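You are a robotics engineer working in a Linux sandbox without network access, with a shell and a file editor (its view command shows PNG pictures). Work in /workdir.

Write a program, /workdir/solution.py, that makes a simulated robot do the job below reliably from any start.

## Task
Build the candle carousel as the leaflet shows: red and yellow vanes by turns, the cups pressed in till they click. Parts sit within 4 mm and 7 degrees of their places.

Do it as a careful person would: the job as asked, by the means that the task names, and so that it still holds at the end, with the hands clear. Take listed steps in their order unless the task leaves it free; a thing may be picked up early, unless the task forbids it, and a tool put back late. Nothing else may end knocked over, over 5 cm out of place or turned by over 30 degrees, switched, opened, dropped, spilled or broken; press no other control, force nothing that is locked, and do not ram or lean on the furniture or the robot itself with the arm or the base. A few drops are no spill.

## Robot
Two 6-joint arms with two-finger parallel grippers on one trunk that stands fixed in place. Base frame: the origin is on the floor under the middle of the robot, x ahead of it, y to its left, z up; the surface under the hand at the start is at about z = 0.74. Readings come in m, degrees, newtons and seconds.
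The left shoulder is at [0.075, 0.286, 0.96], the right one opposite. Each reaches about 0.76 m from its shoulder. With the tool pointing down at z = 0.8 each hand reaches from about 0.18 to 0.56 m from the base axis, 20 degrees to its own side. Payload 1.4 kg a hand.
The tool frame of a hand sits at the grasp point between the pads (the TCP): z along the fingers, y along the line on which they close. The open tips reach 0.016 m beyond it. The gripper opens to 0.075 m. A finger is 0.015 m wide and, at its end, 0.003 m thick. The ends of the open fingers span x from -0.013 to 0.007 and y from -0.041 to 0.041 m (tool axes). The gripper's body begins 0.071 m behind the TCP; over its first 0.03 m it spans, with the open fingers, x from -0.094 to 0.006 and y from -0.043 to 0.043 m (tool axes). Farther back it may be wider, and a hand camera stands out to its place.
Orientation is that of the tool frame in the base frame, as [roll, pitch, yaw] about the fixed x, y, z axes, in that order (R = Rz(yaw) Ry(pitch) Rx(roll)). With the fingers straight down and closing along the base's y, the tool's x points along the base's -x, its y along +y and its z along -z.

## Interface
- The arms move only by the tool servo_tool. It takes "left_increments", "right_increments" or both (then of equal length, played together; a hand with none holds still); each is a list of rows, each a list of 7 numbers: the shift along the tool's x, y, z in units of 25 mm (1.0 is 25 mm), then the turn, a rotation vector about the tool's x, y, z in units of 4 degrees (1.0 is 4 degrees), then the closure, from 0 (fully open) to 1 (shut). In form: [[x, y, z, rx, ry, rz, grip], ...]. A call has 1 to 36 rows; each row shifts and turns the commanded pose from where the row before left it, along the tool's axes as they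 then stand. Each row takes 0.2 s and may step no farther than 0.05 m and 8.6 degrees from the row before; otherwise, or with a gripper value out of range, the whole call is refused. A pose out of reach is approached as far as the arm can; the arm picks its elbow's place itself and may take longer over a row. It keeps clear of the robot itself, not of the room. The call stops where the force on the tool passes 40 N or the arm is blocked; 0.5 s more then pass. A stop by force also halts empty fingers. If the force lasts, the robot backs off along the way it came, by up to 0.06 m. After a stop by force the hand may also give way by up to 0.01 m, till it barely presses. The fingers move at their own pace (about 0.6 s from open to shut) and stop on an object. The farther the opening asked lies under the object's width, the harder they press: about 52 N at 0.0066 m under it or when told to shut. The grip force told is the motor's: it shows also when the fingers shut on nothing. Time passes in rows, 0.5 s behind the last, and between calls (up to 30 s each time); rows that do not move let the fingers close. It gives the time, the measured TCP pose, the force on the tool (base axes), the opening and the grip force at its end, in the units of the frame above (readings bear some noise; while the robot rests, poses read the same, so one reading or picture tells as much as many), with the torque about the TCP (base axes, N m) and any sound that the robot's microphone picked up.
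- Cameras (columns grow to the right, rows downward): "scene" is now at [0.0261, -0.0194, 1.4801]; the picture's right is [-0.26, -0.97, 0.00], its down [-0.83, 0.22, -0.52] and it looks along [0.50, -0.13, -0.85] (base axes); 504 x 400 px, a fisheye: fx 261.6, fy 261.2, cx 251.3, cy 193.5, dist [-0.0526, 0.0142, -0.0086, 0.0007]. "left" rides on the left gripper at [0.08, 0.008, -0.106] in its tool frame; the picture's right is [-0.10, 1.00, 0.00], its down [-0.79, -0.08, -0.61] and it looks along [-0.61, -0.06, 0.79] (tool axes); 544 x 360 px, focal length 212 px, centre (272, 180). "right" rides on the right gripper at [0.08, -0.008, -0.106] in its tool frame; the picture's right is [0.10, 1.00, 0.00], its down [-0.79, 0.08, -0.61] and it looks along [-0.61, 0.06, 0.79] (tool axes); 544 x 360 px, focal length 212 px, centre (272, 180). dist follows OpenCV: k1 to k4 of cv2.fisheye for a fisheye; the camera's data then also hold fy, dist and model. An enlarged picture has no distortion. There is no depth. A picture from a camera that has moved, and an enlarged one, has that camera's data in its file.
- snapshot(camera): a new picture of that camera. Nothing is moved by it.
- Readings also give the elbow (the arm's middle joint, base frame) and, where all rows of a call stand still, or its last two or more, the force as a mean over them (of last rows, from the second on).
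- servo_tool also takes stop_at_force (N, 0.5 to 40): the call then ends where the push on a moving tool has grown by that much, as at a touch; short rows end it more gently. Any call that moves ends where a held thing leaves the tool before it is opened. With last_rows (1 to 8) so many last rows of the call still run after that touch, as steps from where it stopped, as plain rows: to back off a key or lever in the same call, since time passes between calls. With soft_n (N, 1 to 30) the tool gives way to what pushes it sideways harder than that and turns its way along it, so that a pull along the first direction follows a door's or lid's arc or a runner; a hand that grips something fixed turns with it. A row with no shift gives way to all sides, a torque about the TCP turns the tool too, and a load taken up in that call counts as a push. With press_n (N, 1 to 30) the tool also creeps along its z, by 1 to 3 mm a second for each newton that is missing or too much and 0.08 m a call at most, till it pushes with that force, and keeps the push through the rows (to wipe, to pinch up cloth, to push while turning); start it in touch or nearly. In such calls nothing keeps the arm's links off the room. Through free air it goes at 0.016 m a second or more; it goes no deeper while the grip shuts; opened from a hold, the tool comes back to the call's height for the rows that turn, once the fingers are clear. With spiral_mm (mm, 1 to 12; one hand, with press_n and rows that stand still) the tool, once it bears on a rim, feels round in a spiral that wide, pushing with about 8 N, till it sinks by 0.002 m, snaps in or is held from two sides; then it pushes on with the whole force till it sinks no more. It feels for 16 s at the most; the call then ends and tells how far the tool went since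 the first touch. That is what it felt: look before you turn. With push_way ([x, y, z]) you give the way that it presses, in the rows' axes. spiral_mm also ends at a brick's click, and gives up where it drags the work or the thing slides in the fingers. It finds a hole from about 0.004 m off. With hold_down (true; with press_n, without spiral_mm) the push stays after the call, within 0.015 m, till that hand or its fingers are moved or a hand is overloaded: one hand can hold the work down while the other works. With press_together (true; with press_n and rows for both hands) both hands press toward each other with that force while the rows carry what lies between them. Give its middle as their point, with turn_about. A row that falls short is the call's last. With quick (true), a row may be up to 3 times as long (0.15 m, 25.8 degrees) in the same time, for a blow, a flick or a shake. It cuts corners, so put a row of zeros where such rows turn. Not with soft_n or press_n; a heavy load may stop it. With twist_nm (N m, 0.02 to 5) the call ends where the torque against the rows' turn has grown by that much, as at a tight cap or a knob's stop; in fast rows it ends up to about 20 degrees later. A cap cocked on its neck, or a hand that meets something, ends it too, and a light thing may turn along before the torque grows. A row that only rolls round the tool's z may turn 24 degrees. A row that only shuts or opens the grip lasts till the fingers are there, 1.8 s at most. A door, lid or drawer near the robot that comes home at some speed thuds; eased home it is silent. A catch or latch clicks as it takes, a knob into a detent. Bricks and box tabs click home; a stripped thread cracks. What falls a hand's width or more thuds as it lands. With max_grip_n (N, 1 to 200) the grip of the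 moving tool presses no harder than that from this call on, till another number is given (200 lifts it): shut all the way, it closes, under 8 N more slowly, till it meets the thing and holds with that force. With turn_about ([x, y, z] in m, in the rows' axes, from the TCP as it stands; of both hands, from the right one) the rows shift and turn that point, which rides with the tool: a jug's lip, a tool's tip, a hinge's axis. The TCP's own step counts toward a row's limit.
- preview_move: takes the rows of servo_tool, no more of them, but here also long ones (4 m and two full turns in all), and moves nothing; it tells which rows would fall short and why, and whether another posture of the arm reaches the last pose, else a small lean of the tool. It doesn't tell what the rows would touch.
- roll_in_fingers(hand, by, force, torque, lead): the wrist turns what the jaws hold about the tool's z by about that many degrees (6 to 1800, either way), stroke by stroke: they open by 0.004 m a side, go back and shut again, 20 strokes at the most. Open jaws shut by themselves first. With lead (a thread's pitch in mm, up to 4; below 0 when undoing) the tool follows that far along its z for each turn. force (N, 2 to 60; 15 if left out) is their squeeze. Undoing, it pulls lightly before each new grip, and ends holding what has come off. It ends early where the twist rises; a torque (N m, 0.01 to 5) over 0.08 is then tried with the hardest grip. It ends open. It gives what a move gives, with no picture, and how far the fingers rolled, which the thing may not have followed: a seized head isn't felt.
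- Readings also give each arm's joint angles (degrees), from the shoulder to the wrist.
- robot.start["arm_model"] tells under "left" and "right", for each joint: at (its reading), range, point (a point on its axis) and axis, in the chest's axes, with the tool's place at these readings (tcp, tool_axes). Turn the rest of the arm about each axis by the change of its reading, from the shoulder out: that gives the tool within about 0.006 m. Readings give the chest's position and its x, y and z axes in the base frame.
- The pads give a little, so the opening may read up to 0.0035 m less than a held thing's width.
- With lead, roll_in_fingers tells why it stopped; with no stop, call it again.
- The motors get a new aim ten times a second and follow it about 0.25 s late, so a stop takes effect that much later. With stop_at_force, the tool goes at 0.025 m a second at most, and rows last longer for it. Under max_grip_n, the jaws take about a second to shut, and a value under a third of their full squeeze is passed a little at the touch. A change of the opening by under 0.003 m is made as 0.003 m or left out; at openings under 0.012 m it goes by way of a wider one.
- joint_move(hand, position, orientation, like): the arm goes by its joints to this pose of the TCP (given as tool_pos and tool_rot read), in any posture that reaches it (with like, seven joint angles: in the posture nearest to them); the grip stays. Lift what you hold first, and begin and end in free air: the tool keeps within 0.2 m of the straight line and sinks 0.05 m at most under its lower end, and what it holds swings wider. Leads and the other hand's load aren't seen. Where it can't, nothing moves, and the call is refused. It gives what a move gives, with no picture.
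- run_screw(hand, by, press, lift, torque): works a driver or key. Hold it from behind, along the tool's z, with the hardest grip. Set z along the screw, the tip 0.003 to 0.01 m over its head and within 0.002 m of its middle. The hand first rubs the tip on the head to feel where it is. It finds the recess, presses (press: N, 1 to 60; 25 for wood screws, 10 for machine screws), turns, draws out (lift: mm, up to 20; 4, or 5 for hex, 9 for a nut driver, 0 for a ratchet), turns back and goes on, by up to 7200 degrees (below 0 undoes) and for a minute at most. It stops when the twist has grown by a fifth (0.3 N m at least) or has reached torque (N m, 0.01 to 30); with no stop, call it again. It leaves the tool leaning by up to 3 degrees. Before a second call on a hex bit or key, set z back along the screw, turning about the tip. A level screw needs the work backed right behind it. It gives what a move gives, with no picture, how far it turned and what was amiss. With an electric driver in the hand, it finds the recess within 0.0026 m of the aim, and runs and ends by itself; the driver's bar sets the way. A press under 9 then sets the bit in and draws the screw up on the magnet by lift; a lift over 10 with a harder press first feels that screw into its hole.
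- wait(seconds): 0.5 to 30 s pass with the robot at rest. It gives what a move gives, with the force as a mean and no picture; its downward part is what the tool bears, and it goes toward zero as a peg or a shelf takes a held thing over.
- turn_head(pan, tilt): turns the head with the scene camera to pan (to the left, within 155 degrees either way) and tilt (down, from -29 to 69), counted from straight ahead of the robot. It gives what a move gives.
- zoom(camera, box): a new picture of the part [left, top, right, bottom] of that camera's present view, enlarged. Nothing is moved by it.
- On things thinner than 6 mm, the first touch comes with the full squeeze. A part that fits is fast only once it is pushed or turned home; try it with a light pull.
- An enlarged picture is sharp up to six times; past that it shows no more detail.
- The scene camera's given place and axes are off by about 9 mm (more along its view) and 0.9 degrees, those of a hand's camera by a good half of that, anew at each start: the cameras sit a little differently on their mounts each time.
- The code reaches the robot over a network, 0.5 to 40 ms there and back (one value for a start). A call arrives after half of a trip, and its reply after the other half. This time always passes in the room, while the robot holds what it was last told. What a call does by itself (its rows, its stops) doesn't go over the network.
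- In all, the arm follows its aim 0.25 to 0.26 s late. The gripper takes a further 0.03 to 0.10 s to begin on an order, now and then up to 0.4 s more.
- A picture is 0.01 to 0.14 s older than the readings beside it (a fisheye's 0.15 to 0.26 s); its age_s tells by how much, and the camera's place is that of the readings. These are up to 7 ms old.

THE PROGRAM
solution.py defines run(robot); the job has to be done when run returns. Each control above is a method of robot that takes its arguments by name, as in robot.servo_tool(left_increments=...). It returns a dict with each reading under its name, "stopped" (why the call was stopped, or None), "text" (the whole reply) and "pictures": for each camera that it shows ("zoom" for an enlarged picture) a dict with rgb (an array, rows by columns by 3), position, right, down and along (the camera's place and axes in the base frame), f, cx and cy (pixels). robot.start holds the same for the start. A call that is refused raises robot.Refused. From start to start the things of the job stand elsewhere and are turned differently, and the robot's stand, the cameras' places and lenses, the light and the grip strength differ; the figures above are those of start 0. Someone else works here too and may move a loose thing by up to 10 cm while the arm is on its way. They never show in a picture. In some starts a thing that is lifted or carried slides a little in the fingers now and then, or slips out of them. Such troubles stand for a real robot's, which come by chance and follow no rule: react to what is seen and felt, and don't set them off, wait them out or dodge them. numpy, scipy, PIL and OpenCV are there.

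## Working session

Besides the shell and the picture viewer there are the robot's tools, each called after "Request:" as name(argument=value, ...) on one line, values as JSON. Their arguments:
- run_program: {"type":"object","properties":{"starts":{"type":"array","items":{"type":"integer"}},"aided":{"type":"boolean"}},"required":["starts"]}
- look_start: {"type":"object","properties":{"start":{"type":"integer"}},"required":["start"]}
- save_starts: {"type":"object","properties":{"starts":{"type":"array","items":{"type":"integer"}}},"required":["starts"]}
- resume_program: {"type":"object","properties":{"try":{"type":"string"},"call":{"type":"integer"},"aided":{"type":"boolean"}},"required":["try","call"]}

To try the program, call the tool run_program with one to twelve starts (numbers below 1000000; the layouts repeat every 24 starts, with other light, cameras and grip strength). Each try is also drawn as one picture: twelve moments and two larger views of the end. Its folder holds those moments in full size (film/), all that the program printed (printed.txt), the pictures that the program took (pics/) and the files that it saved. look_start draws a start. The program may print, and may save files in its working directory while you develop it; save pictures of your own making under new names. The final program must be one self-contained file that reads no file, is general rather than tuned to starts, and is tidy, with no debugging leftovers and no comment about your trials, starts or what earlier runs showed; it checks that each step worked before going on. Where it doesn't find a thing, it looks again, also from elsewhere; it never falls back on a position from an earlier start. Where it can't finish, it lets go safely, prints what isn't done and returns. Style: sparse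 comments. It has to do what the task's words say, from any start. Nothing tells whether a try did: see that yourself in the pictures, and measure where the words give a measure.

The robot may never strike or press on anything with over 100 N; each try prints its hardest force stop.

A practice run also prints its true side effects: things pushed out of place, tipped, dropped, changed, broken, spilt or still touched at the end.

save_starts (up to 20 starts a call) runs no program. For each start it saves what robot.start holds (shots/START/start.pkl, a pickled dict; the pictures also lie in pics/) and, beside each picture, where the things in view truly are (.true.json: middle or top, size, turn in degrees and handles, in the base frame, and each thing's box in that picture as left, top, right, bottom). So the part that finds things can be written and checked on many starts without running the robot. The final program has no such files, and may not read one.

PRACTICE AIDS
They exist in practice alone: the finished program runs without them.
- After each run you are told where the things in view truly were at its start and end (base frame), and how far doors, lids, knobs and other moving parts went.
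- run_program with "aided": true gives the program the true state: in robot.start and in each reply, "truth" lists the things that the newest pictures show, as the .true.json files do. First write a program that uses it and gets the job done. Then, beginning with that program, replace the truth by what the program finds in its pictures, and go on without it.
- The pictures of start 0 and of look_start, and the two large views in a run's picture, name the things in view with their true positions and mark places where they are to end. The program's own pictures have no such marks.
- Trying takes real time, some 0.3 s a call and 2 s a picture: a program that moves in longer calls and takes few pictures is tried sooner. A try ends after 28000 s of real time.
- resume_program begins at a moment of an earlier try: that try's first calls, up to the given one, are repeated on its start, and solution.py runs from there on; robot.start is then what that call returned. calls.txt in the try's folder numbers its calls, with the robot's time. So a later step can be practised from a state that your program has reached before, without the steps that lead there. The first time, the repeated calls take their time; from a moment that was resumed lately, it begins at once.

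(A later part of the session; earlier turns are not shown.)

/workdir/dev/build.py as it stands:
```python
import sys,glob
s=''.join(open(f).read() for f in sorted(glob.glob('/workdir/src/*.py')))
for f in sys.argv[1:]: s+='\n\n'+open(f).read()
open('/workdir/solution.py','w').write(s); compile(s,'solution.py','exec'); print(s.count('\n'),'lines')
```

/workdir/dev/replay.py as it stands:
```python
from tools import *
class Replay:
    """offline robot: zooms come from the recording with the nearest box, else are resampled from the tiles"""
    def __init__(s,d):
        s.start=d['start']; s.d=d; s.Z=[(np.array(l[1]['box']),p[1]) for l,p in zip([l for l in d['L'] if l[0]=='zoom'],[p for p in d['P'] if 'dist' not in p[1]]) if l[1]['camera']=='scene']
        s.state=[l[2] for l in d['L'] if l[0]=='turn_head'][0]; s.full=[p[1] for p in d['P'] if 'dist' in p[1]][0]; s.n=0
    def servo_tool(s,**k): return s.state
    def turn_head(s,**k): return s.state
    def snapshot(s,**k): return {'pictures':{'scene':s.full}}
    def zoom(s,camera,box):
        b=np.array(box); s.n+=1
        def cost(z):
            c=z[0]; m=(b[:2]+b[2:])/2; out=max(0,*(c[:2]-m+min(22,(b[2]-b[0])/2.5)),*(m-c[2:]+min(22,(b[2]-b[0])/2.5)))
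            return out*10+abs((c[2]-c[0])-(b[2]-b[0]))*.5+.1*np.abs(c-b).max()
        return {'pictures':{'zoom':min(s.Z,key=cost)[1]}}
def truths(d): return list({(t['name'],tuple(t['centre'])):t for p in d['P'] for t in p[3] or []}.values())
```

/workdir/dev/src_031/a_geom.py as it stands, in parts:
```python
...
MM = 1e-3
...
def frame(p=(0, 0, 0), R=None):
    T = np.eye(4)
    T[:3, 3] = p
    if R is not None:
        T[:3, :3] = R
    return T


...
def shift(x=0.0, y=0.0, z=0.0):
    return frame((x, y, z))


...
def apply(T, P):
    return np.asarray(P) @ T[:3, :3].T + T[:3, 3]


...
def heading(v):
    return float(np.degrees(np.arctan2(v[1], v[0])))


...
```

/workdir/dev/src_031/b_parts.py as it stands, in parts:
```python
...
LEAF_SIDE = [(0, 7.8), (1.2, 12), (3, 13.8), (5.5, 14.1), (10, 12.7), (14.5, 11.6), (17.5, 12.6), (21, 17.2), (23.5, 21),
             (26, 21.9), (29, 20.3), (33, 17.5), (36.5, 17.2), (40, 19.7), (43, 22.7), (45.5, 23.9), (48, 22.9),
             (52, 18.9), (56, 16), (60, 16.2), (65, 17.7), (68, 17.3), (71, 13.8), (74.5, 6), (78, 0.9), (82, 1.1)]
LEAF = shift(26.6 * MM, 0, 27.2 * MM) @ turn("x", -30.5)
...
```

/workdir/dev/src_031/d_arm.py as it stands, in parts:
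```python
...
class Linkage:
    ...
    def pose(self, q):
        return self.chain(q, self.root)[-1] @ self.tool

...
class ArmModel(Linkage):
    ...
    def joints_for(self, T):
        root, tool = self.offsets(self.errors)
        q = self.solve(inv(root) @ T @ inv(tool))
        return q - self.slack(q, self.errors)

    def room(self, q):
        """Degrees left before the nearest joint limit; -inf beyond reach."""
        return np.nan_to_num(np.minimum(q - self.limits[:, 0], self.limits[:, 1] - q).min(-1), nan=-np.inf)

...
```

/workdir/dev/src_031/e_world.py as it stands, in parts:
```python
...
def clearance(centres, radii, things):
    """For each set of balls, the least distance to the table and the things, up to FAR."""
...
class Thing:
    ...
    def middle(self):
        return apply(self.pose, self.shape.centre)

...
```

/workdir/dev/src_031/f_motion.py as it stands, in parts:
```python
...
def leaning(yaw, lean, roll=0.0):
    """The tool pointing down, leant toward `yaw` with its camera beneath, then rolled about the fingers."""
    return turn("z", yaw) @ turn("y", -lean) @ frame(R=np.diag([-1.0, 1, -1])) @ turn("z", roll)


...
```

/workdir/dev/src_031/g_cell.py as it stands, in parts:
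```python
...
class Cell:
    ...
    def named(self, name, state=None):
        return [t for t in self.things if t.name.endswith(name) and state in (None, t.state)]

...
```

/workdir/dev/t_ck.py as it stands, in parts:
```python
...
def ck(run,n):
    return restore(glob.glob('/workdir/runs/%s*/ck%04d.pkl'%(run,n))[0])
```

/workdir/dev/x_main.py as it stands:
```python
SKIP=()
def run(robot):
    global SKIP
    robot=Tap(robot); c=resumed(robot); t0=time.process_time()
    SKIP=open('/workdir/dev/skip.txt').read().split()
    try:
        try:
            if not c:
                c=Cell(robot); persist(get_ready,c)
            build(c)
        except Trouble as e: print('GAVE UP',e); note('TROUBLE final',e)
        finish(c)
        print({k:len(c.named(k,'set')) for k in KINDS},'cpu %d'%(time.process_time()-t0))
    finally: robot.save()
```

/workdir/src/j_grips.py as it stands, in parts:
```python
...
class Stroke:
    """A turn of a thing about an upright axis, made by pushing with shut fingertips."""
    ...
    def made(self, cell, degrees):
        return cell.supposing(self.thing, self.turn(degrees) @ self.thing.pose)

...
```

```bash
cd /workdir && cat src/k_moves.py
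```

```text
# ---------------------------------------------------------------- taking, handing over, fitting

@contextlib.contextmanager
def attempt(*stances):
    """Remembers stances at which there was trouble, so that others are tried next."""
    try:
        yield
    except Trouble:
        for stance in stances:
            stance.arm.failures.append(stance.tool)
        raise


def go(cell, arm, T):
    """Takes the hand to the pose, with the other one out of the way."""
    cell.park(cell.other(arm))
    arm.travel(arm.model.joints_for(T))


def come_to(arm, tool):
    """From BACK before the pose, puts the open fingers round the part."""
    arm.reach(tool @ shift(z=-0.042), (2, 1.5, 4), tool[:3, :3], 3)
    arm.glide(tool, 0.016)
    arm.reach(tool, (1.2, 1.2, 1.5), tool[:3, :3], 4)
    note("at grasp", gap(tool, arm.pose()) * MD)  #D


def close_on(stance, thing):
    arm = stance.arm
    arm.set_opening(0, max_grip_n=45 if thing.name == "cup" else 25)
    arm.width = stance.width
    note("closed", thing.name, arm.opening / MM, stance.width / MM, arm.squeeze)  #D
    if not arm.holding():
        raise Trouble(f"the fingers missed the {thing.name}")
    arm.load, arm.hold = thing, stance.hold
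    thing.state, thing.parent, thing.socket, thing.holder = "held", None, None, None


def let_go(arm, opening):
    arm.load = None
    arm.set_opening(opening)
    arm.glide(arm.pose() @ shift(z=-BACK), 0.02)


def has_moved(thing, planned):
    moved = gap(thing.pose @ frame(thing.shape.centre), planned @ frame(thing.shape.centre))
    return np.linalg.norm(moved[:3]) > 0.012 or np.linalg.norm(moved[3:]) > np.radians(8)


def draw_out(arm):
    """Lifts the load out of its board with a light pull, rocking it so that its peg doesn't bind; tells whether it came."""
    start, peg = arm.pose(), frame(apply(arm.load.pose, [0, 0, 7 * MM]))
    risen, rock = 0.0, 1.5
    while risen < 0.018:
        if rock > 7:
            return False
        rocks = [turn((np.cos(a), np.sin(a), 0.6 * np.cos(2 * a)), rock) for a in np.radians(np.arange(0, 720, 40))] + [np.eye(4)]
        poses = [shift(z=risen + z) @ peg @ R @ inv(peg) @ start for z, R in zip(np.linspace(0.002, 0.009, len(rocks)), rocks)]
        q = arm.model.joints_for(np.array([arm.pose()] + poses))
        q = q[np.isfinite(q).all(1)] + arm.q - q[0]
        if arm.follow([q[i:i + 2] for i in range(len(q) - 1)], np.zeros(3)):
            return False
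        gain = arm.pose()[2, 3] - start[2, 3] - risen
        risen, rock = risen + gain, rock + (gain < 0.004)
        note("drawn", risen / MM, rock, arm.force)  #D
    arm.glide(shift(z=0.03) @ start, 0.012)
    arm.cell.call("wait", seconds=0.5)
    note("bears", arm.force)  #D
    return arm.force[2] > -3.0


def take(cell, stance):
    arm, thing = stance.arm, stance.target
    arm.asked, planned = stance.opening, thing.pose
    go(cell, arm, stance.tool @ shift(z=-BACK))
    look_closer(cell, arm, thing)
    if thing.kind.family != "vane":
        thing.pose = frame(thing.pose[:3, 3], swing(planned[:3, 2], thing.pose[:3, 2]) @ planned[:3, :3])
    for socket in free_sockets(cell, thing.kind):
        if thing.name != "cup" and (np.abs(socket.misfit(thing)) < (5, 3.5, 10)).all():
            return socket.receive(thing)
    if has_moved(thing, planned):
        return
    come_to(arm, thing.pose @ inv(planned) @ stance.tool)
    tool, sag, board = arm.pose(), arm.sag.copy(), thing.holder
    close_on(stance, thing)
    if not board:
        arm.glide(shift(z=0.03) @ arm.pose(), 0.012)
    elif not draw_out(arm):
        arm.sag = sag
        for height in (0.008, 0.0):
            arm.follow([arm.leg(shift(z=height) @ tool, np.zeros(3))], np.zeros(3))
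        cell.forget(thing)
        let_go(arm, stance.opening)
        raise Trouble(f"the {thing.name} sticks in its board")
    look_at_load(cell, arm)


def hand_over(cell, giving, taking):
    giver, taker, thing = giving.arm, taking.arm, giving.arm.load
    go(cell, giver, giving.tool)
    taker.asked = taking.opening
    taker.travel(taker.model.joints_for(thing.pose @ inv(taking.hold) @ shift(z=-BACK)))
    if observe(cell, [taker, giver], {thing: spread(2.5, 3)}, whole_of(thing))[0] < 0.35:
        raise Trouble(f"the {thing.name} isn't where it should be in the fingers")
    come_to(taker, thing.pose @ inv(taking.hold))
    close_on(taking, thing)
    let_go(giver, giving.opening)
    cell.park(giver)
    look_at_load(cell, taker)


def lay_down(cell, stance):
    arm, thing = stance.arm, stance.arm.load

    def over_table(height):
        lowest = apply(stance.tool @ arm.hold, thing.shape.skin(0.004))[:, 2].min()
        return shift(z=max(TABLE_Z - lowest, 0) + height) @ stance.tool

    go(cell, arm, over_table(0.03))
    look_at_load(cell, arm)
    arm.glide(over_table(0.004), 0.015)
    arm.step(over_table(-0.001), force=np.zeros(3))
    thing.state, thing.look = "loose", None
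    let_go(arm, stance.opening)
    cell.forget(thing)
    review(cell)


def push_round(arm, tool, stroke, play):
    come_to(arm, tool)
    way = np.linspace(0, stroke.degrees + play, int(abs(stroke.degrees + play) / 6) + 2)
    stops = [arm.pose()] + [stroke.arc(tool, a) for a in way[1:]]
    why = arm.follow([arm.leg(b, TIP, a) for a, b in zip(stops, stops[1:])])
    stroke.thing.pose = stroke.turn(stroke.degrees) @ stroke.thing.pose
    arm.cell.settle([stroke.thing])
    if why or arm.push() > 8:
        raise Trouble(f"the {stroke.thing.name} doesn't turn")
    arm.step(stroke.arc(tool, stroke.degrees))
    arm.glide(arm.pose() @ shift(z=-BACK))


def crank(cell, family, degrees):
    """Pushes the carousel round, as far toward that as one stroke goes."""
    for most in (80, 60, 40, 30):
        stance = best_crank(cell, family, np.clip(degrees, -most, most))
        if stance:
            break
    else:
        raise Trouble("the carousel can't be turned")
    note("CRANK", degrees, stance.target[0].degrees, stance.target[1], stance.arm.hand, stance.cost, stance.tool[:3, 3], angle(stance.tool[:3, 2], -UP))  #D
    cell.strokes += 1
    with attempt(stance):
        stance.arm.asked = 0.0
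        go(cell, stance.arm, stance.tool @ shift(z=-BACK))
        push_round(stance.arm, stance.tool, *stance.target)
    review(cell)


def slew(cell, stance):
    """Pushes one end of a lying vane round."""
    arm, (stroke, play) = stance.arm, stance.target
    thing, planned = stroke.thing, stroke.thing.pose
    arm.asked = 0.03
    go(cell, arm, stance.tool @ shift(z=-BACK))
    look_closer(cell, arm, thing)
    if has_moved(thing, planned):
        return
    moved = shift(*(thing.middle() - apply(planned, thing.shape.centre))[:2])
    arm.asked, stroke.axis = 0.0, apply(moved, stroke.axis)
    cell.misses[stroke.way] += 1
    try:
        push_round(arm, moved @ stance.tool, stroke, play)
    finally:
        cell.forget(thing)
    review(cell)
    if any(np.linalg.norm(gap(t.pose, planned)[:3]) < 0.025 and angle(t.pose[:3, 0], planned[:3, 0]) < 25
           for t in cell.named(thing.name, "loose")):
        raise Trouble(f"the {thing.name} doesn't turn")
    cell.misses[stroke.way] -= 1


def fetch(cell, stance):
    """Pinches the edge of a far vane's leaf and draws it nearer over the table."""
    arm, thing = stance.arm, stance.target[0]
    arm.asked = stance.opening
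    go(cell, arm, shift(z=0.01) @ stance.tool @ shift(z=-BACK))
    look_closer(cell, arm, thing)
    seen = best_fetch(cell, thing)
    if not seen or seen.arm is not arm or np.linalg.norm(gap(seen.tool, stance.tool) * [1, 1, 1, 0.1, 0.1, 0.1]) > 0.03:
        return
    _, way, pull = seen.target
    level = shift(z=apply(thing.pose, thing.shape.skin(0.004))[:, 2].min() - TABLE_Z)
    cell.forget(thing)
    come_to(arm, level @ way[0])
    for tool in way[1:]:
        arm.glide(level @ tool, 0.012)
        note("swept", gap(level @ tool, arm.pose()) * MD, arm.force, true_of("yellow vane", arm.pose()[:3, 3]))  #D
    arm.set_opening(0, max_grip_n=25)
    note("pinched", arm.opening / MM)  #D
    caught = arm.opening > 0.0007
    if caught:
        arm.glide(shift(*pull) @ arm.pose())
    arm.set_opening(0.016)
    arm.glide(arm.pose() @ shift(z=-BACK))
    if not caught:
        raise Trouble(f"the fingers missed the {thing.name}")
    review(cell)


def above(arm, socket, height):
    """The tool pose at which the load is so high above its seat."""
    seat, part = socket.pose() @ shift(z=height), arm.load.pose
    if arm.load.kind.family != "vane":
        seat = frame(seat[:3, 3], swing(part[:3, 2], seat[:3, 2]) @ part[:3, :3])
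    return seat @ inv(arm.hold)


def sight_socket(cell, arm, lookout, socket, looseness=1.0, height=1.5):
    """Finds the load and its socket anew; a socket that the load has lifted since the last look belongs where it stood."""
    thing, parent, stood = arm.load, socket.parent, socket.parent.pose
    focus = np.vstack([whole_of(thing), apply(socket.pose(), box_around([0, 0, socket.depth], [0.05, 0.05, 0.02]))])
    scores = observe(cell, [arm, lookout], {parent: standing(parent, height), thing: in_fingers(arm, looseness)}, focus)
    if looseness < 1 and parent.pose[2, 3] > stood[2, 3] + 0.004:
        note("LIFTED", gap(parent.pose, stood) * MD)  #D
        parent.pose = stood
        cell.settle([parent])
    note("misfit", *socket.misfit(thing))  #D
    if min(scores) < 0.3:
        raise Trouble(f"the {(thing if scores[0] > scores[1] else parent).name} doesn't show where it should")


def line_up(arm, socket, gap_mm, tolerance):
    """Brings the load's foot so far over the socket's rim; a foot that has dipped in already isn't drawn out again."""
    seated = arm.model.joints_for(above(arm, socket, 0))
    if arm.model.room(seated) < 1 or arm.clearance(seated, arm.width, mate=False)[0] < -MM:
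        raise Trouble(f"the {arm.load.name} can't be fitted as it is held")
    for _ in range(6):
        beside, high, _ = socket.misfit(arm.load)
        if (high < socket.depth / MM - 2.5 and beside < 5) or arm.reach(
                above(arm, socket, socket.depth + gap_mm * MM), (tolerance, tolerance, 1.5), tries=1, point=arm.hold[:3, 3]):
            break
    note("over", _, *socket.misfit(arm.load))  #D


def enter(arm, socket):
    """Lowers the load's foot past the rim; if it stays on the rim, rubs it round lightly. Tells whether it went in."""
    foot, rim = arm.hold[:3, 3], socket.depth / MM

    def inside():
        return socket.misfit(arm.load)[1] < rim - 3.5

    for sunk in (2, 5, 7):
        if not inside() and socket.misfit(arm.load)[1] > rim - sunk:
            arm.step(above(arm, socket, (rim - sunk) * MM), foot, np.zeros(3))
            note("enter", *socket.misfit(arm.load), "F", arm.force)  #D
    for radius in (0.9, 1.8):
        if not inside():
            middle = above(arm, socket, (socket.misfit(arm.load)[1] - 0.5) * MM)
            stops = [arm.pose()] + [shift(*xy) @ middle for xy in circle(0, 0, radius * MM, 5)[[0, 2, 4, 1, 3]]] + [middle]
            arm.follow([arm.leg(b, foot, a) for a, b in zip(stops, stops[1:])], -2 * UP)
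            note("rubbed", *socket.misfit(arm.load), "F", arm.force)  #D
    return inside()


def lower(arm, socket):
    for left in np.arange(0, socket.misfit(arm.load)[1] - 1, 20)[::-1]:
        arm.step(above(arm, socket, left * MM), arm.hold[:3, 3], np.zeros(3), 14)
    note("down", *socket.misfit(arm.load), "F", arm.force)  #D


def press_in(cell, arm, socket):
    """Pushes a cup harder and harder till it clicks; each push is eased off again within its call."""
    lower(arm, socket)
    rest, clicks, push = arm.q + arm.sag, cell.clicks, arm.give(-UP)
    for force in (15, 20, 25, 30, 35):
        why = arm.play([rest + newtons * push for newtons in (force, force, force, 7)], 0.016)
        note("bear", force, *socket.misfit(arm.load), "F", arm.force)  #D
        if cell.clicks > clicks or (why and "blocked" not in why):
            break
    arm.play([rest], 0.025)
    arm.ease()
    note("rest", *socket.misfit(arm.load), "F", arm.force)  #D
    if cell.clicks == clicks and socket.misfit(arm.load)[1] < 5:
        raise Trouble("the cup doesn't click")
    return cell.clicks > clicks


def slide_home(cell, arm, lookout, socket):
    """Lowers the load to its seat and sees that it hasn't slid in the fingers instead; tells whether it is home."""
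    for _ in range(3):
        lower(arm, socket)
        rest = arm.q + arm.sag
        for force in (3, 6, 10):
            why = arm.play([rest + arm.give(-force * UP)], 0.012)
            note("bear", force, *socket.misfit(arm.load), "F", arm.force)  #D
            if why or socket.misfit(arm.load)[1] < 1:
                break
        arm.ease()
        sight_socket(cell, arm, lookout, socket, 0.6, 0.15)
        beside, high, _ = socket.misfit(arm.load)
        if not 3.3 < high < socket.depth / MM - 3.5:
            return high < 3.5 and beside < 8
    return high < 4.5


def fit(cell, stance):
    arm, socket, thing = stance.arm, stance.target, stance.arm.load
    go(cell, arm, shift(z=socket.depth + HOVER) @ stance.tool)
    line_up(arm, socket, 14, 2)
    lookout = post_lookout(cell, arm, socket.rim(), [thing, socket.parent])
    sight_socket(cell, arm, lookout, socket)
    for aside in (0, 0, 1.6, -1.6, 3, -3):
        aimed = Socket(socket.parent, socket.seat @ shift(y=aside * MM), socket.depth)
        line_up(arm, aimed, 6, 1.2)
        sight_socket(cell, arm, lookout, aimed, 0.5, 0.8)
        line_up(arm, aimed, 2, 0.6)
        if enter(arm, aimed) and (press_in(cell, arm, aimed) if thing.name == "cup" else slide_home(cell, arm, lookout, aimed)):
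            break
        arm.ease()
        arm.glide(shift(z=socket.depth + 0.007 - socket.misfit(thing)[1] * MM) @ arm.pose(), 0.012)
    else:
        raise Trouble(f"the {thing.name} doesn't go into its place")
    socket.receive(thing)
    cell.strokes = 0
    let_go(arm, stance.opening)
```

```bash
cd /workdir && cat src/f_motion.py && cat dev/t_ck.py dev/x_fetch.py dev/ed.py
```

```text
# ---------------------------------------------------------------- moving an arm

class Trouble(Exception):
    """A step didn't work; the message says which."""


def between(A, B, t):
    return nudge(A, gap(B, A) * t)


def leaning(yaw, lean, roll=0.0):
    """The tool pointing down, leant toward `yaw` with its camera beneath, then rolled about the fingers."""
    return turn("z", yaw) @ turn("y", -lean) @ frame(R=np.diag([-1.0, 1, -1])) @ turn("z", roll)


class Arm:
    SWEEP = np.radians([0.55, 0.55, 0.45, 0.28, 0.2, 0.13])
    SWIVEL_PLAY = 0.14
    FRICTION = np.array([0.34, 0.75, 0.5, 0.45, 0.4, 0.25])
    STIFFNESS = np.radians([80, 80, 80, 10, 10, 10])

    def __init__(self, cell, hand):
        self.cell, self.hand, self.side = cell, hand, 1 if hand == "left" else -1
        start = cell.reply
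        self.model = ArmModel(start["arm_model"][hand], frame(start["chest position"], np.array(start["chest axes"]).T))
        self.model.limits[0] = sorted(self.side * np.array([-80, 100]))
        self.model.limits[2, 0] = -68
        self.aim = self.reading = tool_reading(start, hand)
        self.q = self.model.angles(self.reading)
        self.rest = np.array([62.0 * self.side, -12, 0, -20, 0, 0])
        self.opening = self.asked = FULL_OPENING
        self.view = lens_of(start["pictures"][hand])
        self.mount = self.told_mount = inv(self.reading) @ camera_pose(self.view)
        self.gains = np.ones(3)
        self.load = self.hold = self.width = None
        self.sag, self.aim_lost, self.failures = np.zeros(6), False, []

    def read(self, reply):
        self.reading = tool_reading(reply, self.hand)
        self.opening, self.squeeze = reply[self.hand + "_opening"], reply[self.hand + "_grip_force"]
        self.force = np.array(reply[self.hand + "_contact_force"])
        q = self.model.angles(self.reading)
        if np.isfinite(q).all():
            q[0] = np.clip(self.q[0], q[0] - self.SWIVEL_PLAY, q[0] + self.SWIVEL_PLAY)
            self.q = q
        if self.load:
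            self.load.pose = self.pose() @ self.hold

    def pose(self):
        return self.model.true_pose(self.q)

    def camera(self):
        return self.pose() @ self.mount

    def balls(self, q, opening, load=None, flare=0.0):
        """Centres and radii of the balls that fill the arm, and those of a load given as (shape, hold).
        `flare` makes room for the hand to lean by so many radians about the TCP."""
        frames, (hand, radii) = self.model.frames(q), hand_balls(opening, self.hand)
        radii = radii + flare * np.maximum(-hand.reshape(-1, len(radii), 3)[0, :, 2], 0)
        sets = [(frames[i], b[:, :3], b[:, 3]) for i, b in LINK_BALLS.items()] + [(frames[-1], hand, radii)]
        if load:
            skin = apply(load[1], load[0].skin(max(0.006, load[0].radius / 8)))
            sets.append((frames[-1], skin, np.zeros(len(skin))))
        return np.concatenate([carry(T, P) for T, P, _ in sets], -2), np.concatenate([r for _, _, r in sets])

    def holding(self):
        """Whether the fingers are as far apart as the load is wide; their pads give a little."""
        return self.opening > max(self.width - 0.007, 0.5 * self.width)

    def carried(self):
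        return (self.load.shape, self.hold) if self.load else None

    def clearance(self, q, opening, load=None, skip=(), mate=True, flare=0.0):
        centres, radii = self.balls(np.atleast_2d(q), opening, load, flare)
        things = [t for t in self.cell.things if t is not self.load and t not in skip]
        least = clearance(centres, radii, things)
        own = len(LINK_BALLS[1]) + 3
        body = (body_distance(centres[:, own:] - self.model.errors[6:9] * MM) - radii[own:]).min(1)
        least = np.minimum(least, np.where(body < 0, body, FAR))
        if mate:
            other = self.cell.other(self)
            least = np.minimum(least, ball_gaps(centres, radii, *other.balls(other.q, other.opening)) - 0.01)
        return least

    def sweep(self, step):
        return np.linalg.norm(step * self.SWEEP, axis=-1)

    def rows(self, poses, pace):
        rows = []
        for T in poses:
            start, step = self.aim, gap(T, self.aim)
            n = int(max(np.linalg.norm(step[:3]) / pace, np.linalg.norm(step[3:]) / 0.145)) + 1
            for i in range(n):
                before, self.aim = self.aim, T if i == n - 1 else between(start, T, (i + 1) / n)
                step = inv(before) @ self.aim
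                rows.append([*(step[:3, 3] / 0.025), *(np.degrees(log_rot(step[:3, :3])) / 4), 1 - self.asked / FULL_OPENING])
        return np.array(rows).tolist()

    def play(self, joints, pace=0.048, **options):
        """Commands these joint angles in turn; tells why the arm stopped short, if it did."""
        poses = self.model.pose(np.clip(joints, *self.model.limits.T)) if len(joints) else [self.aim]
        rows = self.rows(poses, pace)
        for i in range(0, len(rows), 36):
            reply = self.cell.call("servo_tool", **{self.hand + "_increments": rows[i:i + 36]}, **options)
            if reply["stopped"] or "out of reach" in reply["text"]:
                self.aim, self.aim_lost = self.reading, True
                return reply["stopped"] or "out of reach"
        return None

    def follow(self, legs, force=None):
        """Takes the joints along each leg; the command leads them by their sag and, the way they go, by their friction.
        In touch, `force` is what the load's foot is to push with besides."""
        senses = [np.clip((leg[-1] - leg[0]) / 0.2, -1, 1) for leg in legs]
        sag = self.sag if force is None else self.sag + self.give(force)
        joints = [leg[1:] + sag + 0.8 * self.FRICTION * sense for leg, sense in zip(legs, senses)]
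        taken_up = sag + 0.6 * self.FRICTION * senses[0]
        if (np.abs(taken_up - self.lead()) > self.FRICTION).any():
            joints.insert(0, [self.q + taken_up])
        why = self.play(np.vstack(joints))
        lead, moved = self.lead(), self.q - legs[-1][0]
        if not why and force is None and self.push() < 3.5:
            self.sag += 0.25 * (np.abs(moved) > 0.2) * (lead - 0.8 * self.FRICTION * np.sign(moved) - self.sag)
            self.sag = np.clip(self.sag, lead - self.FRICTION, lead + self.FRICTION)
        return why

    def give(self, force, q=None, point=None):
        """By how many degrees the joints give when a point, unless told the load's foot or the TCP, pushes with that force."""
        if q is None:
            q, point = self.q, (self.load.pose if self.load else self.pose())[:3, 3]
        return force @ self.model.jacobian(q, point)[..., :3, :] / self.STIFFNESS

    def lead(self):
        return np.nan_to_num(self.model.angles(self.aim) - self.q)

    def push(self):
        return float(np.linalg.norm(self.force))

    def regain_aim(self):
        """After a stop the command is known only roughly; a move by the joints to where the arm is sets it afresh."""
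        reply, hand = self.cell.reply, self.hand
        try:
            self.cell.call("joint_move", hand=hand, position=reply[hand + "_tool_pos"], orientation=reply[hand + "_tool_rot"],
                           like=reply[hand + "_joint angles"])
        except self.cell.robot.Refused:
            return
        self.aim, self.sag, self.aim_lost = tool_reading(reply, hand), np.zeros(6), False

    def plan(self, goal, margin, fenced=False, grace=0.0):
        """A clear way to the goal, or None; a fenced one keeps low over the middle of the table.
        Within `grace` of its ends it need be no clearer than they are."""
        opening, load = max(self.opening, self.asked * (not self.load)), self.carried()
        ends = np.array([self.q, goal])
        tools = self.model.true_pose(ends)
        places = tools[:, :3, 3]
        lo = np.minimum(places.min(0) - 0.01, [0.34, -0.48, 0])
        hi = np.maximum(places.max(0) + [0.01, 0.01, 0.06], [0.64, 0.48, 0.92])

        def room(q):
            P = self.model.true_pose(q)[:, :3, 3]
            outside = np.maximum(lo - P, P - hi).max(1) * fenced
            return np.minimum(self.clearance(q, opening, load), FAR - outside)

        at_ends = room(ends)

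        def clear_between(a, b):
            q = np.linspace(a, b, int(self.sweep(b - a) / 0.012) + 2)
            need = (at_ends - 0.002 + 0.12 * np.maximum(self.sweep(q[:, None] - ends) - grace, 0)).min(1)
            return bool((room(q) >= np.minimum(need, margin)).all())

        if clear_between(*ends):
            return ends
        exits = self.model.joints_for(np.vstack([T for d in (0.03, 0.07) for T in (tools @ shift(z=-d), shift(z=d) @ tools)]))
        exits = exits[self.model.room(exits) > 2]
        for count in (30, 120):
            t = np.clip(self.cell.random.uniform(-0.4, 1.4, (8 * count, 1)), 0, 1)
            nodes = ends[0] * (1 - t) + ends[1] * t
            nodes += (self.cell.random.normal(size=nodes.shape) * [14, 16, 16, 22, 20, 20] + [0, -14, 0, 0, 0, 0]) \
                * self.cell.random.uniform(0.2, 1.6, t.shape)
            nodes = nodes[self.model.room(nodes) > 4][:3 * count]
            way = route(*ends, np.vstack([exits, nodes[room(nodes) > margin + 0.005][:count]]), clear_between, self.sweep)
            if way is not None:
                return way
        return None

    def travel(self, goal, margin=0.022):
        """Goes to the joint angles along a way that is clear."""
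        if self.aim_lost and self.clearance(self.q, self.opening, self.carried())[0] > 0.008:
            self.regain_aim()
        for terms in [(margin, True)] * bool(self.load) + [(margin, False), (margin, False, 0.06), (margin / 2, False, 0.06)]:
            way = self.plan(goal, *terms)
            if way is not None:
                break
        else:
            raise Trouble(f"no clear way for the {self.hand} arm")
        legs = []
        for a, b in zip(way, way[1:]):
            T = self.model.pose(np.linspace(a, b, 200))
            shifts = np.linalg.norm(np.diff(T[:, :3, 3], axis=0), axis=1)
            turned = np.linalg.norm(np.diff(T[:, :3, :3], axis=0), axis=(1, 2)) / np.sqrt(2)
            done = np.concatenate([[0], np.cumsum(np.maximum(shifts / 0.042, np.degrees(turned) / 7.6))])
            marks = np.interp(np.linspace(0, done[-1], int(done[-1]) + 2), done, np.linspace(0, 1, 200))
            legs.append(a + np.append(marks, [1.0] * (len(legs) < len(way) - 2))[:, None] * (b - a))
        why = self.follow(legs)
        if why:
            raise Trouble(f"the {self.hand} arm was stopped on its way ({why})")

    def ease(self):
        """Takes the push off whatever the hand bears on."""
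        for _ in range(3):
            if self.push() > 3.5:
                self.play([self.q + self.sag], 0.03)

    def leg(self, T, point, start=None):
        """Joint angles along which a point of the tool goes straight to where it is at the true pose T."""
        now = (self.pose() if start is None else start) @ frame(point)
        left = gap(T @ frame(point), now)
        left[3:] *= np.linalg.norm(left[3:]) > np.radians(0.8)
        n = int(max(np.linalg.norm(left[:3]) / 0.008, np.linalg.norm(left[3:]) / 0.06)) + 3 - (start is not None)
        leg = self.model.joints_for(np.array([nudge(now, left * i / n) for i in range(n + 1)]) @ frame(-point))
        if self.model.room(leg).min() < -1:
            raise Trouble(f"the {self.hand} hand doesn't reach that far")
        return leg + self.q - self.model.joints_for(self.pose())

    def step(self, T, point=np.zeros(3), force=None, limit=8.0):
        why = self.follow([self.leg(T, point)], force)
        if why or self.push() > limit:
            self.ease()
            raise Trouble(f"the {self.hand} hand was stopped ({why or 'it met something'})")

    def reach(self, T, tolerance, axes=np.eye(3), tries=6, point=np.zeros(3)):
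        """Closes in on the true pose T till a point of the tool is within so many mm along the axes."""
        for i in range(tries + 1):
            left = gap(T @ frame(point), self.pose() @ frame(point))
            if (np.abs(left[:3] @ axes) / MM < tolerance).all() and np.linalg.norm(left[3:]) < np.radians(1.2):
                return True
            if i < tries:
                self.step(T, point)
        return False

    def glide(self, T, stride=0.02):
        """Goes straight to the true pose T, setting itself right after each stride."""
        start = self.pose()
        n = int(np.linalg.norm(T[:3, 3] - start[:3, 3]) / stride) + 1
        for i in range(n):
            self.step(between(start, T, (i + 1) / n))

    def retreat(self):
        """Leaves whatever the hand is near, by the clearest of a few short moves."""
        self.ease()
        for _ in range(5):
            now, load = self.pose(), self.carried()
            if self.clearance(self.q, self.opening, load)[0] > 0.012:
                return
            ways = unit([UP, -now[:3, 2], UP - now[:3, 2], UP - 0.3 * now[:3, 2]])
            q = self.model.joints_for(np.array([[shift(*(way * d)) @ now for way in ways] for d in (0.006, 0.012, 0.024)]))
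            able = np.nonzero(self.model.room(q).min(0) > 0)[0]
            if not len(able):
                return
            clear = [self.clearance(q[:, i], self.opening, load).mean() + 0.005 * (i == (load is None)) for i in able]
            self.glide(shift(*(0.024 * ways[able[np.argmax(clear)]])) @ now, 0.013)

    def picture(self, points):
        """An enlarged picture from the hand that holds these points."""
        P, view = apply(inv(self.camera()), points), self.view
        pixels = P[:, :2] / np.maximum(P[:, 2:], 0.02) * view["f"] + [view["cx"], view["cy"]]
        return Picture(self.cell.enlarge(self.hand, view, pixels), self.gains, self.reading @ self.told_mount)

    def screens(self):
        """What this arm hides from a camera."""
        centres, radii = self.balls(self.q, self.opening)
        big = radii > 0.0075
        return [Thing("fingers", fingers(self.opening, True), self.pose()),
                Thing("arm", Balls(centres[big], radii[big]), np.eye(4))]

    def set_opening(self, opening, **options):
        self.asked = float(np.clip(opening, 0, FULL_OPENING))
        self.play([], **options)


def ball_gaps(centres, radii, others, other_radii):
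    near = np.linalg.norm(others - np.clip(others, centres.min((0, 1)), centres.max((0, 1))), axis=1) < other_radii + 0.1
    least = np.full(len(centres), FAR + 0.01)
    if near.any():
        others, other_radii = others[near], other_radii[near]
        i, j = np.nonzero(((centres > others.min(0) - 0.15) & (centres < others.max(0) + 0.15)).all(-1))
        if len(i):
            np.minimum.at(least, i, (cdist(centres[i, j], others) - other_radii).min(1) - radii[j])
    return least
from replay import *
import time,glob,sys
load(globals(),'y')
def ck(run,n):
    return restore(glob.glob('/workdir/runs/%s*/ck%04d.pkl'%(run,n))[0])
SKIP=()
def run(robot):
    robot=Tap(robot); c=resumed(robot); kind=KINDS['yellow vane']
    try:
        for i in range(int(open('/workdir/dev/steps.txt').read())):
            if len(c.named(kind.name,'set'))==3: break
            try: checkpoint(c); advance(c,kind)
            except Trouble as e: note('TROUBLE',e); recover(c)
            note('VANE',true_of('yellow vane',np.array([.8,-.34,.75])))
        finish(c)
    finally: robot.save()
def sub(f,a,b,n=1):
    import glob
    f=glob.glob('/workdir/src/%s_*.py'%f)[0] if len(f)==1 else f
    s=open(f).read(); assert a in s,(f,a); open(f,'w').write(s.replace(a,b) if n==0 else s.replace(a,b,n))
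def block(f,start,end,new):
    """replace from `start` up to (not including) `end`; end=None: to the file's end"""
    import glob
    f=glob.glob('/workdir/src/%s_*.py'%f)[0] if len(f)==1 else f
    s=open(f).read(); i=s.index(start); j=len(s) if end is None else s.index(end,i+1); open(f,'w').write(s[:i]+new+s[j:])
```

```bash
cd /workdir && cat src/d_arm.py src/g_cell.py && cat dev/x_trail.py
```

```text
# ---------------------------------------------------------------- the arms

def turns(axis, degrees):
    a = np.radians(degrees)
    i, j = (axis + 1) % 3, (axis + 2) % 3
    T = np.tile(np.eye(4), np.shape(a) + (1, 1))
    T[..., i, i] = T[..., j, j] = np.cos(a)
    T[..., j, i], T[..., i, j] = np.sin(a), -np.sin(a)
    return T


class Linkage:
    """The arm as its motors read it. Joints: swivel, shoulder, elbow, wrist pitch, wrist side, roll."""
    AXES = (2, 1, 1, 1, 0, 2)
    SQUARE = np.array([0, 0, 90, 90, 90, 0.0])

    def __init__(self, model, chest):
        used = [i for i, a in enumerate(model["axis"]) if np.any(a)]
        at, limits, point, axis = (np.array(model[k], float)[used] for k in ("at", "range", "point", "axis"))
        moved, points, signs = np.eye(4), [], []
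        for i in range(6):
            points.append(apply(moved, point[i]))
            signs.append(np.sign((moved[:3, :3] @ axis[i])[self.AXES[i]]))
            moved = moved @ frame(point[i]) @ turn(axis[i], self.SQUARE[i] - at[i]) @ frame(-point[i])
        wrist = np.array([points[5][0], points[0][1], points[4][2]])
        points[0][2] = points[1][2]
        self.root = chest @ frame(points[0])
        self.links = [(b - a) * [1, 0, 1] for a, b in zip(points[:4], points[1:4] + [wrist])]
        self.tool = frame((apply(moved, model["tcp"]) - wrist) * [1, 0, 1], np.diag([-1.0, 1, -1]))
        self.limits = np.sort((limits - self.SQUARE[:, None]) * np.array(signs)[:, None], axis=1)

    def chain(self, q, root):
        T, frames = root, []
        for i, axis in enumerate(self.AXES):
            if 0 < i < 5:
                T = T @ frame(self.links[i - 1])
            T = T @ turns(axis, q[..., i])
            frames.append(T)
        return frames

    def pose(self, q):
        return self.chain(q, self.root)[-1] @ self.tool

    def solve(self, W):
        """Joint angles for wrist frames given in the root's axes; NaN beyond reach."""
        swivel = np.degrees(np.arctan2(W[..., 1, 3], W[..., 0, 3]))
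        W = turns(2, -swivel) @ W
        side = -np.arcsin(np.clip(W[..., 1, 2], -1, 1))
        pitch = np.arctan2(W[..., 0, 2], W[..., 2, 2])
        roll = np.arctan2(W[..., 1, 0], W[..., 1, 1])
        shoulder, upper, fore, drop = (v[2] + 1j * v[0] for v in self.links)
        aim = W[..., 2, 3] + 1j * W[..., 0, 3] - drop * np.exp(1j * pitch) - shoulder
        cos = (np.abs(aim) ** 2 - abs(upper) ** 2 - abs(fore) ** 2) / (2 * abs(upper) * abs(fore))
        elbow = np.where(np.abs(cos) < 1, np.arccos(np.clip(cos, -1, 1)), np.nan) - np.angle(fore / upper)
        lift = np.angle(aim) - np.angle(upper + fore * np.exp(1j * elbow))
        bend = wrap(np.degrees(pitch - lift - elbow) + 90) - 90
        return np.stack([swivel, np.degrees(lift), np.degrees(elbow), bend, np.degrees(side), np.degrees(roll)], -1)

    def angles(self, T):
        return self.solve(inv(self.root) @ T @ inv(self.tool))


class ArmModel(Linkage):
    """Where the tool truly is: joint offsets, root and tool offsets and sag, learnt from pictures."""

    def __init__(self, model, chest):
        super().__init__(model, chest)
        self.forget()

    def forget(self):
        self.errors = np.concatenate([np.zeros(18), [0.15, 0.08, 0.15]])
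        self.doubt = np.diag(np.concatenate([[1, 1.2, 1, 2, 2, 2.5], [22, 18, 6, 0.5, 0.5, 0.8],
                                             [2, 2, 2, 0.4, 0.4, 0.4], [0.2, 0.2, 0.2]]) ** 2)

    def offsets(self, errors):
        scale = np.array([MM] * 3 + [np.pi / 180] * 3)
        return nudge(self.root, errors[6:12] * scale), self.tool @ nudge(np.eye(4), errors[12:18] * scale)

    def slack(self, q, errors):
        upper, fore, hand = np.moveaxis(np.radians(np.cumsum(q[..., 1:4], -1)), -1, 0)
        load = np.stack([1.2 * np.sin(upper) + 0.9 * np.cos(fore), 0.9 * np.cos(fore), -1.5 * np.sin(hand)], -1)
        out = np.zeros(np.shape(q)) + errors[:6]
        out[..., 1:4] += load * errors[18:]
        return out

    def frames(self, q, errors=None):
        errors = self.errors if errors is None else errors
        root, tool = self.offsets(errors)
        frames = self.chain(q + self.slack(q, errors), root)
        return frames + [frames[-1] @ tool]

    def true_pose(self, q):
        return self.frames(q)[-1]

    def joints_for(self, T):
        root, tool = self.offsets(self.errors)
        q = self.solve(inv(root) @ T @ inv(tool))
        return q - self.slack(q, self.errors)

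    def room(self, q):
        """Degrees left before the nearest joint limit; -inf beyond reach."""
        return np.nan_to_num(np.minimum(q - self.limits[:, 0], self.limits[:, 1] - q).min(-1), nan=-np.inf)

    def jacobian(self, q, point):
        frames = self.frames(q)
        axes = np.stack([T[..., :3, a] for T, a in zip(frames, self.AXES)], -2)
        levers = point[..., None, :] - np.stack([T[..., :3, 3] for T in frames[:6]], -2)
        return np.swapaxes(np.concatenate([cross(axes, levers), axes], -1), -1, -2)

    def linearised(self, q, mount):
        seen = self.true_pose(q) @ mount
        H = np.array([gap(self.frames(q, self.errors + 0.01 * e)[-1] @ mount, seen) for e in np.eye(21)]).T / 0.01
        J = self.jacobian(q, seen[:3, 3]) * np.radians([0.14, 0.04, 0.04, 0.05, 0.06, 0.06])
        return seen, H, J @ J.T + np.linalg.inv(spread(0.4, 0.06))

    def expect(self, q, mount):
        seen, H, play = self.linearised(q, mount)
        return Guess(seen, np.linalg.inv(H @ self.doubt @ H.T + play))

    def learn(self, q, mount, camera):
        """Takes in a camera pose that was fitted starting from `expect`."""
        seen, H, play = self.linearised(q, mount)
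        gain = self.doubt @ H.T @ np.linalg.inv(H @ self.doubt @ H.T + play)
        self.errors = self.errors + gain @ gap(camera.pose, seen)
        self.doubt = self.doubt - gain @ (H @ self.doubt @ H.T + play - camera.covariance) @ gain.T


def tool_reading(reply, hand):
    return frame(reply[hand + "_tool_pos"], Rotation.from_euler("xyz", reply[hand + "_tool_rot"], degrees=True).as_matrix())


# ---------------------------------------------------------------- the robot and its head

def box_around(centre, half):
    return np.asarray(centre) + np.array(list(itertools.product((-1, 1), repeat=3))) * half


class Head:
    def __init__(self, cell):
        self.cell, self.gains, self.load = cell, np.ones(3), None
        cell.call("turn_head", pan=0, tilt=56)
        self.view = lens_of(cell.robot.snapshot(camera="scene")["pictures"]["scene"])
        self.pose = camera_pose(self.view)

    def camera(self):
        return self.pose

    def picture(self, points):
        """An enlarged picture from the head that holds these points."""
        P, view = apply(inv(self.pose), points), self.view
        off = np.hypot(P[:, 0], P[:, 1]) + 1e-9
        theta = np.arctan2(off, P[:, 2])
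        bent = theta * (1 + sum(k * theta ** (2 * i + 2) for i, k in enumerate(view["dist"])))
        pixels = P[:, :2] * (bent / off)[:, None] * [view["f"], view["fy"]] + [view["cx"], view["cy"]]
        return Picture(self.cell.enlarge("scene", view, pixels), self.gains, camera_pose(view))


class Cell:
    def __init__(self, robot):
        self.robot, self.reply, self.things = robot, robot.start, []
        self.arms = [Arm(self, hand) for hand in HANDS]
        self.head = self.base = None
        self.clicks, self.strokes, self.misses = 0, 0, collections.Counter()
        self.random = np.random.default_rng(0)

    def call(self, control, **arguments):
        self.reply = getattr(self.robot, control)(**arguments)
        self.clicks += any(sound in self.reply["text"].partition("heard")[2] for sound in ("snap", "click"))
        for arm in self.arms:
            arm.read(self.reply)
        return self.reply

    def enlarge(self, camera, view, pixels):
        size = view["size"]
        lo, hi = np.clip(pixels.min(0), 0, size), np.clip(pixels.max(0), 0, size)
        shape = np.ones(2) if camera == "scene" else size / size[0]
        half = shape * min(max(((hi - lo) / shape).max(), size[0] / 6), (size / shape).min()) / 2
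        middle = np.clip((lo + hi) / 2, half, size - half)
        box = np.clip([middle - half, middle + half], 0, size).ravel().tolist()
        return self.robot.zoom(camera=camera, box=box)["pictures"]["zoom"]

    def other(self, arm):
        return self.arms[arm is self.arms[0]]

    def named(self, name, state=None):
        return [t for t in self.things if t.name.endswith(name) and state in (None, t.state)]

    def children(self, parent):
        return [t for t in self.things if t.parent is parent]

    def forget(self, thing):
        for child in self.children(thing):
            self.forget(child)
        self.things = [t for t in self.things if t is not thing]

    def settle(self, moved):
        """Brings holds, seats and all that rides on these things in line with their new poses."""
        for thing in moved:
            for arm in self.arms:
                if arm.load is thing:
                    arm.hold = inv(arm.pose()) @ thing.pose
            if thing.parent:
                thing.seat = inv(thing.parent.pose) @ thing.pose
            for child in self.children(thing):
                if child not in moved:
                    child.pose = thing.pose @ child.seat
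                    self.settle([child])

    @contextlib.contextmanager
    def supposing(self, thing, pose):
        """Has the thing stand elsewhere for a while, in thought."""
        before, thing.pose = thing.pose, pose
        self.settle([thing] if thing.state == "set" else [])
        try:
            yield
        finally:
            thing.pose = before
            self.settle([thing] if thing.state == "set" else [])

    def turned(self, degrees):
        turntable = self.named("turntable", "set")[0]
        return self.supposing(turntable, turntable.pose @ turn("z", degrees))

    def park(self, arm):
        """Takes the arm aside; a load stays low over the table."""
        goal = arm.rest
        if arm.load:
            q = arm.model.joints_for(np.array([shift(x, y * arm.side, z) @ leaning(10 * arm.side, 30) for z in np.arange(0.85, 1.1, 0.04)
                                               for x, y in ((0.4, 0.4), (0.45, 0.34), (0.37, 0.32), (0.48, 0.42))]))
            q = q[arm.model.room(q) > 6]
            q[:, 5] = arm.q[5]
            goal = q[np.argmax(np.minimum(arm.clearance(q, arm.opening, arm.carried(), mate=False), 0.03))]
        if arm.sweep(goal - arm.q) > 0.03:
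            arm.travel(goal)

    def screens(self, eye, point, radius, but=(), more=()):
        """The things and arms that may hide something within `radius` of the point."""
        ray, reach = unit(point - eye), np.linalg.norm(point - eye)
        found = []
        for t in [*self.things, *more, *(s for arm in self.arms for s in arm.screens())]:
            if t.name == "arm":
                found.append(t)
            elif t not in but and t.name != "leaflet":
                to = t.middle() - eye
                if np.linalg.norm(to - ray * np.clip(to @ ray, 0, reach)) < radius + t.shape.radius:
                    found.append(t)
        return found
SKIP=()
def run(robot):
    robot=Tap(robot); c=resumed(robot); a=c.arms[1]; thing=c.named('yellow vane','loose')[0]
    exec(open('/workdir/dev/par.txt').read(),globals())
    tr=lambda:true_of('yellow vane',np.array([.8,-.34,.75]))
    def tool(P,op=OP): return frame([P[0],P[1],TABLE_Z+H*MM])@leaning(heading(P-a.model.root[:3,3]),LEAN,ROLL)@shift(0.0068*(ROLL<89)*-1,op/2+.0033,-.016)
    k=[0]
    def pic():
        p=a.picture(box_around(apply(a.pose(),[0,0,.02]),[.04]*3)); k[0]+=1
        cv2.imwrite('p%d.jpg'%k[0],np.clip(p.rgb,0,255).astype(np.uint8)[...,::-1])
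    try:
        a.asked=OP
        go(c,a,shift(z=.01)@tool(apply(thing.pose@LEAF,np.array([X0+8,36,0])*MM))@shift(z=-BACK))
        look_closer(c,a,thing)
        leaf=thing.pose@LEAF; P0,P1=apply(leaf,np.array([[X0+8,33,0],[X0,Y1,0]])*MM)
        pivot=apply(thing.pose,np.array((3,0,8))*MM); st=Stroke(thing,pivot,-DEG)
        note('q',a.model.joints_for(tool(P0)),a.clearance(a.model.joints_for(tool(P0)),OP)*1000)
        come_to(a,tool(P0)); note('T',tr())
        a.step(tool(P1)); note('T',tr(),gap(tool(P1),a.pose())*MD,a.q); pic()
        for f in np.linspace(0,1,int(DEG/10)+1)[1:]:
            P=apply(st.turn(f*st.degrees),P1); T=tool(P); a.step(T); note('T',tr(),P*1000,gap(T,a.pose())*MD,a.force,a.q[2])
        pic()
        for op in np.linspace(OP,0.008,STAGES+1)[1:]:
            a.set_opening(op); a.step(tool(P,op)); note('C',a.opening/MM,tr(),gap(tool(P,op),a.pose())*MD,a.force)
        pic()
        a.set_opening(0,max_grip_n=GRIP); note('pinched',a.opening/MM,tr(),a.force); pic()
        if a.opening>.0007:
            a.glide(shift(-.1,0,.005)@a.pose()); note('pulled',a.opening/MM,tr(),a.force); pic()
        a.set_opening(.016)
        a.glide(a.pose()@shift(z=-BACK)); note('END',tr())
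    except Trouble as e: note('TROUBLE',e)
    finally: robot.save()
```

```bash
cd /workdir && python3 dev/build.py dev/rec.py dev/x_main.py && cat > dev/t_edge.py <<'EOF'
from t_ck import *
c=ck('031_start67',1069)
th=c.named('yellow vane','loose')[0]; a=c.arms[1]
print(th.middle(), heading(th.pose[:,0]), np.round(th.pose,3))
x,y,z=LEAF[:3,:3].T
on_leaf=lambda *p: apply(LEAF,np.array(p)*MM)/MM
pivot=apply(th.pose,np.array([3,0,8])*MM)
leaf=th.pose@LEAF
print('leaf',np.round(leaf,3)); 
for X,Y in LEAF_SIDE[::2]: print(X,Y,np.round(apply(leaf,np.array([[X,Y,0],[X,-Y,0]])*MM)[:,2]*1000-740,1))
for deg in (0,-30,-50,-65,-80,-95,-110):
    st=Stroke(th,pivot,deg)
    with st.made(c,deg):
        leaf=th.pose@LEAF
        best=[]
        for spot in ((65,11),(45,17),(65,7),(45,13),(26,14),(68,3)):
            P=apply(leaf,np.array([*spot,0])*MM)
            T=np.array([frame(P)@leaning(yaw,lean,roll)@shift(0,dy*MM,-0.011) for yaw in range(-30,31,10) for lean in range(52,72,3) for roll in list(range(60,121,10))+list(range(-120,-59,10)) for dy in (-6,-3,0,3,6)])
            q=a.model.joints_for(T); ok=(a.model.room(q)>3)&(q[:,2]>-54)
            T,q=T[ok],q[ok]
            if not len(T): best.append((spot,None)); continue
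            mis=np.degrees(np.arccos(np.abs(T[:,:3,1]@leaf[:3,2])))
            cl=a.clearance(q,0.018,None,[],False,0.0)
            good=np.nonzero(cl>0)[0]
            if len(good):
                i=good[np.argmin(mis[good])]; best.append((spot,len(good),round(mis[i]),round(cl[i]*1000,1),np.round(q[i]).tolist()))
            else: best.append((spot,'blocked',round(cl.max()*1000,1)))
        print(deg,round(heading(th.pose[:,0])))
        for b in best: print('   ',b)
EOF
cd dev && OMP_NUM_THREADS=1 python3 t_edge.py
```

```text
3033 lines
[ 0.8 -0.3  0.7] -142.0261997914581 [[-0.8  0.4 -0.5  0.9]
 [-0.6 -0.7  0.5 -0.3]
 [-0.2  0.7  0.7  0.7]
 [ 0.0  0.0  0.0  1.0]]
leaf [[-0.8  0.6 -0.3  0.8]
 [-0.6 -0.8  0.1 -0.3]
 [-0.2  0.2  1.0  0.8]
 [ 0.0  0.0  0.0  1.0]]
0 7.8 [19.0 15.8]
3 13.8 [19.7 14.1]
10 12.7 [18.2 13.1]
17.5 12.6 [16.9 11.8]
23.5 21 [17.6  9.1]
29 20.3 [16.5  8.2]
36.5 17.2 [14.6  7.6]
43 22.7 [14.5  5.3]
48 22.9 [13.7  4.4]
56 16 [10.9  4.4]
65 17.7 [9.7 2.5]
71 13.8 [7.9 2.3]
78 0.9 [4.0 3.7]
0 -142
    ((65, 11), 'blocked', np.float64(-0.5))
    ((45, 17), 'blocked', np.float64(-1.1))
    ((65, 7), 'blocked', np.float64(-0.5))
    ((45, 13), 'blocked', np.float64(-0.9))
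    ((26, 14), 'blocked', np.float64(-1.4))
    ((68, 3), 'blocked', np.float64(-1.0))
-30 -172
    ((65, 11), 'blocked', np.float64(-0.0))
    ((45, 17), 'blocked', np.float64(-0.5))
    ((65, 7), 'blocked', np.float64(-0.5))
    ((45, 13), 'blocked', np.float64(-0.5))
    ((26, 14), 'blocked', np.float64(-1.4))
    ((68, 3), 'blocked', np.float64(-1.0))
-50 168
    ((65, 11), 4, 22, np.float64(0.2), [-9.0, 86.0, -42.0, -117.0, 28.0, -76.0])
    ((45, 17), 13, 24, np.float64(1.8), [-7.0, 85.0, -41.0, -118.0, 17.0, -71.0])
    ((65, 7), 'blocked', np.float64(-0.7))
    ((45, 13), 'blocked', np.float64(-0.1))
    ((26, 14), 'blocked', np.float64(-0.6))
    ((68, 3), 'blocked', np.float64(-0.8))
-65 153
    ((65, 11), 19, 18, np.float64(0.6), [-6.0, 87.0, -46.0, -115.0, 26.0, -77.0])
    ((45, 17), 70, 20, np.float64(2.0), [-5.0, 86.0, -44.0, -117.0, 16.0, -71.0])
    ((65, 7), 'blocked', np.float64(-0.1))
    ((45, 13), 11, 20, np.float64(1.2), [-5.0, 86.0, -45.0, -116.0, 15.0, -72.0])
    ((26, 14), 4, 23, np.float64(0.5), [-4.0, 89.0, -52.0, -106.0, 32.0, 98.0])
    ((68, 3), 'blocked', np.float64(-0.7))
-80 138
    ((65, 11), 30, 17, np.float64(0.0), [-2.0, 85.0, -42.0, -119.0, 12.0, -73.0])
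    ((45, 17), 120, 17, np.float64(2.0), [-3.0, 89.0, -51.0, -113.0, 14.0, -72.0])
    ((65, 7), 'blocked', np.float64(-0.1))
    ((45, 13), 26, 17, np.float64(0.8), [-1.0, 87.0, -44.0, -115.0, 30.0, 95.0])
    ((26, 14), 7, 20, np.float64(0.1), [0.0, 90.0, -50.0, -114.0, 20.0, 90.0])
    ((68, 3), 'blocked', np.float64(-0.7))
-95 123
    ((65, 11), 26, 15, np.float64(1.0), [2.0, 89.0, -52.0, -107.0, 27.0, 95.0])
    ((45, 17), 38, 16, np.float64(2.6), [0.0, 91.0, -53.0, -114.0, 1.0, -87.0])
    ((65, 7), 'blocked', np.float64(-0.1))
    ((45, 13), 5, 16, np.float64(1.1), [3.0, 91.0, -52.0, -114.0, 17.0, 89.0])
    ((26, 14), None)
    ((68, 3), 'blocked', np.float64(-0.8))
-110 108
    ((65, 11), None)
    ((45, 17), None)
    ((65, 7), None)
    ((45, 13), None)
    ((26, 14), None)
    ((68, 3), None)
```

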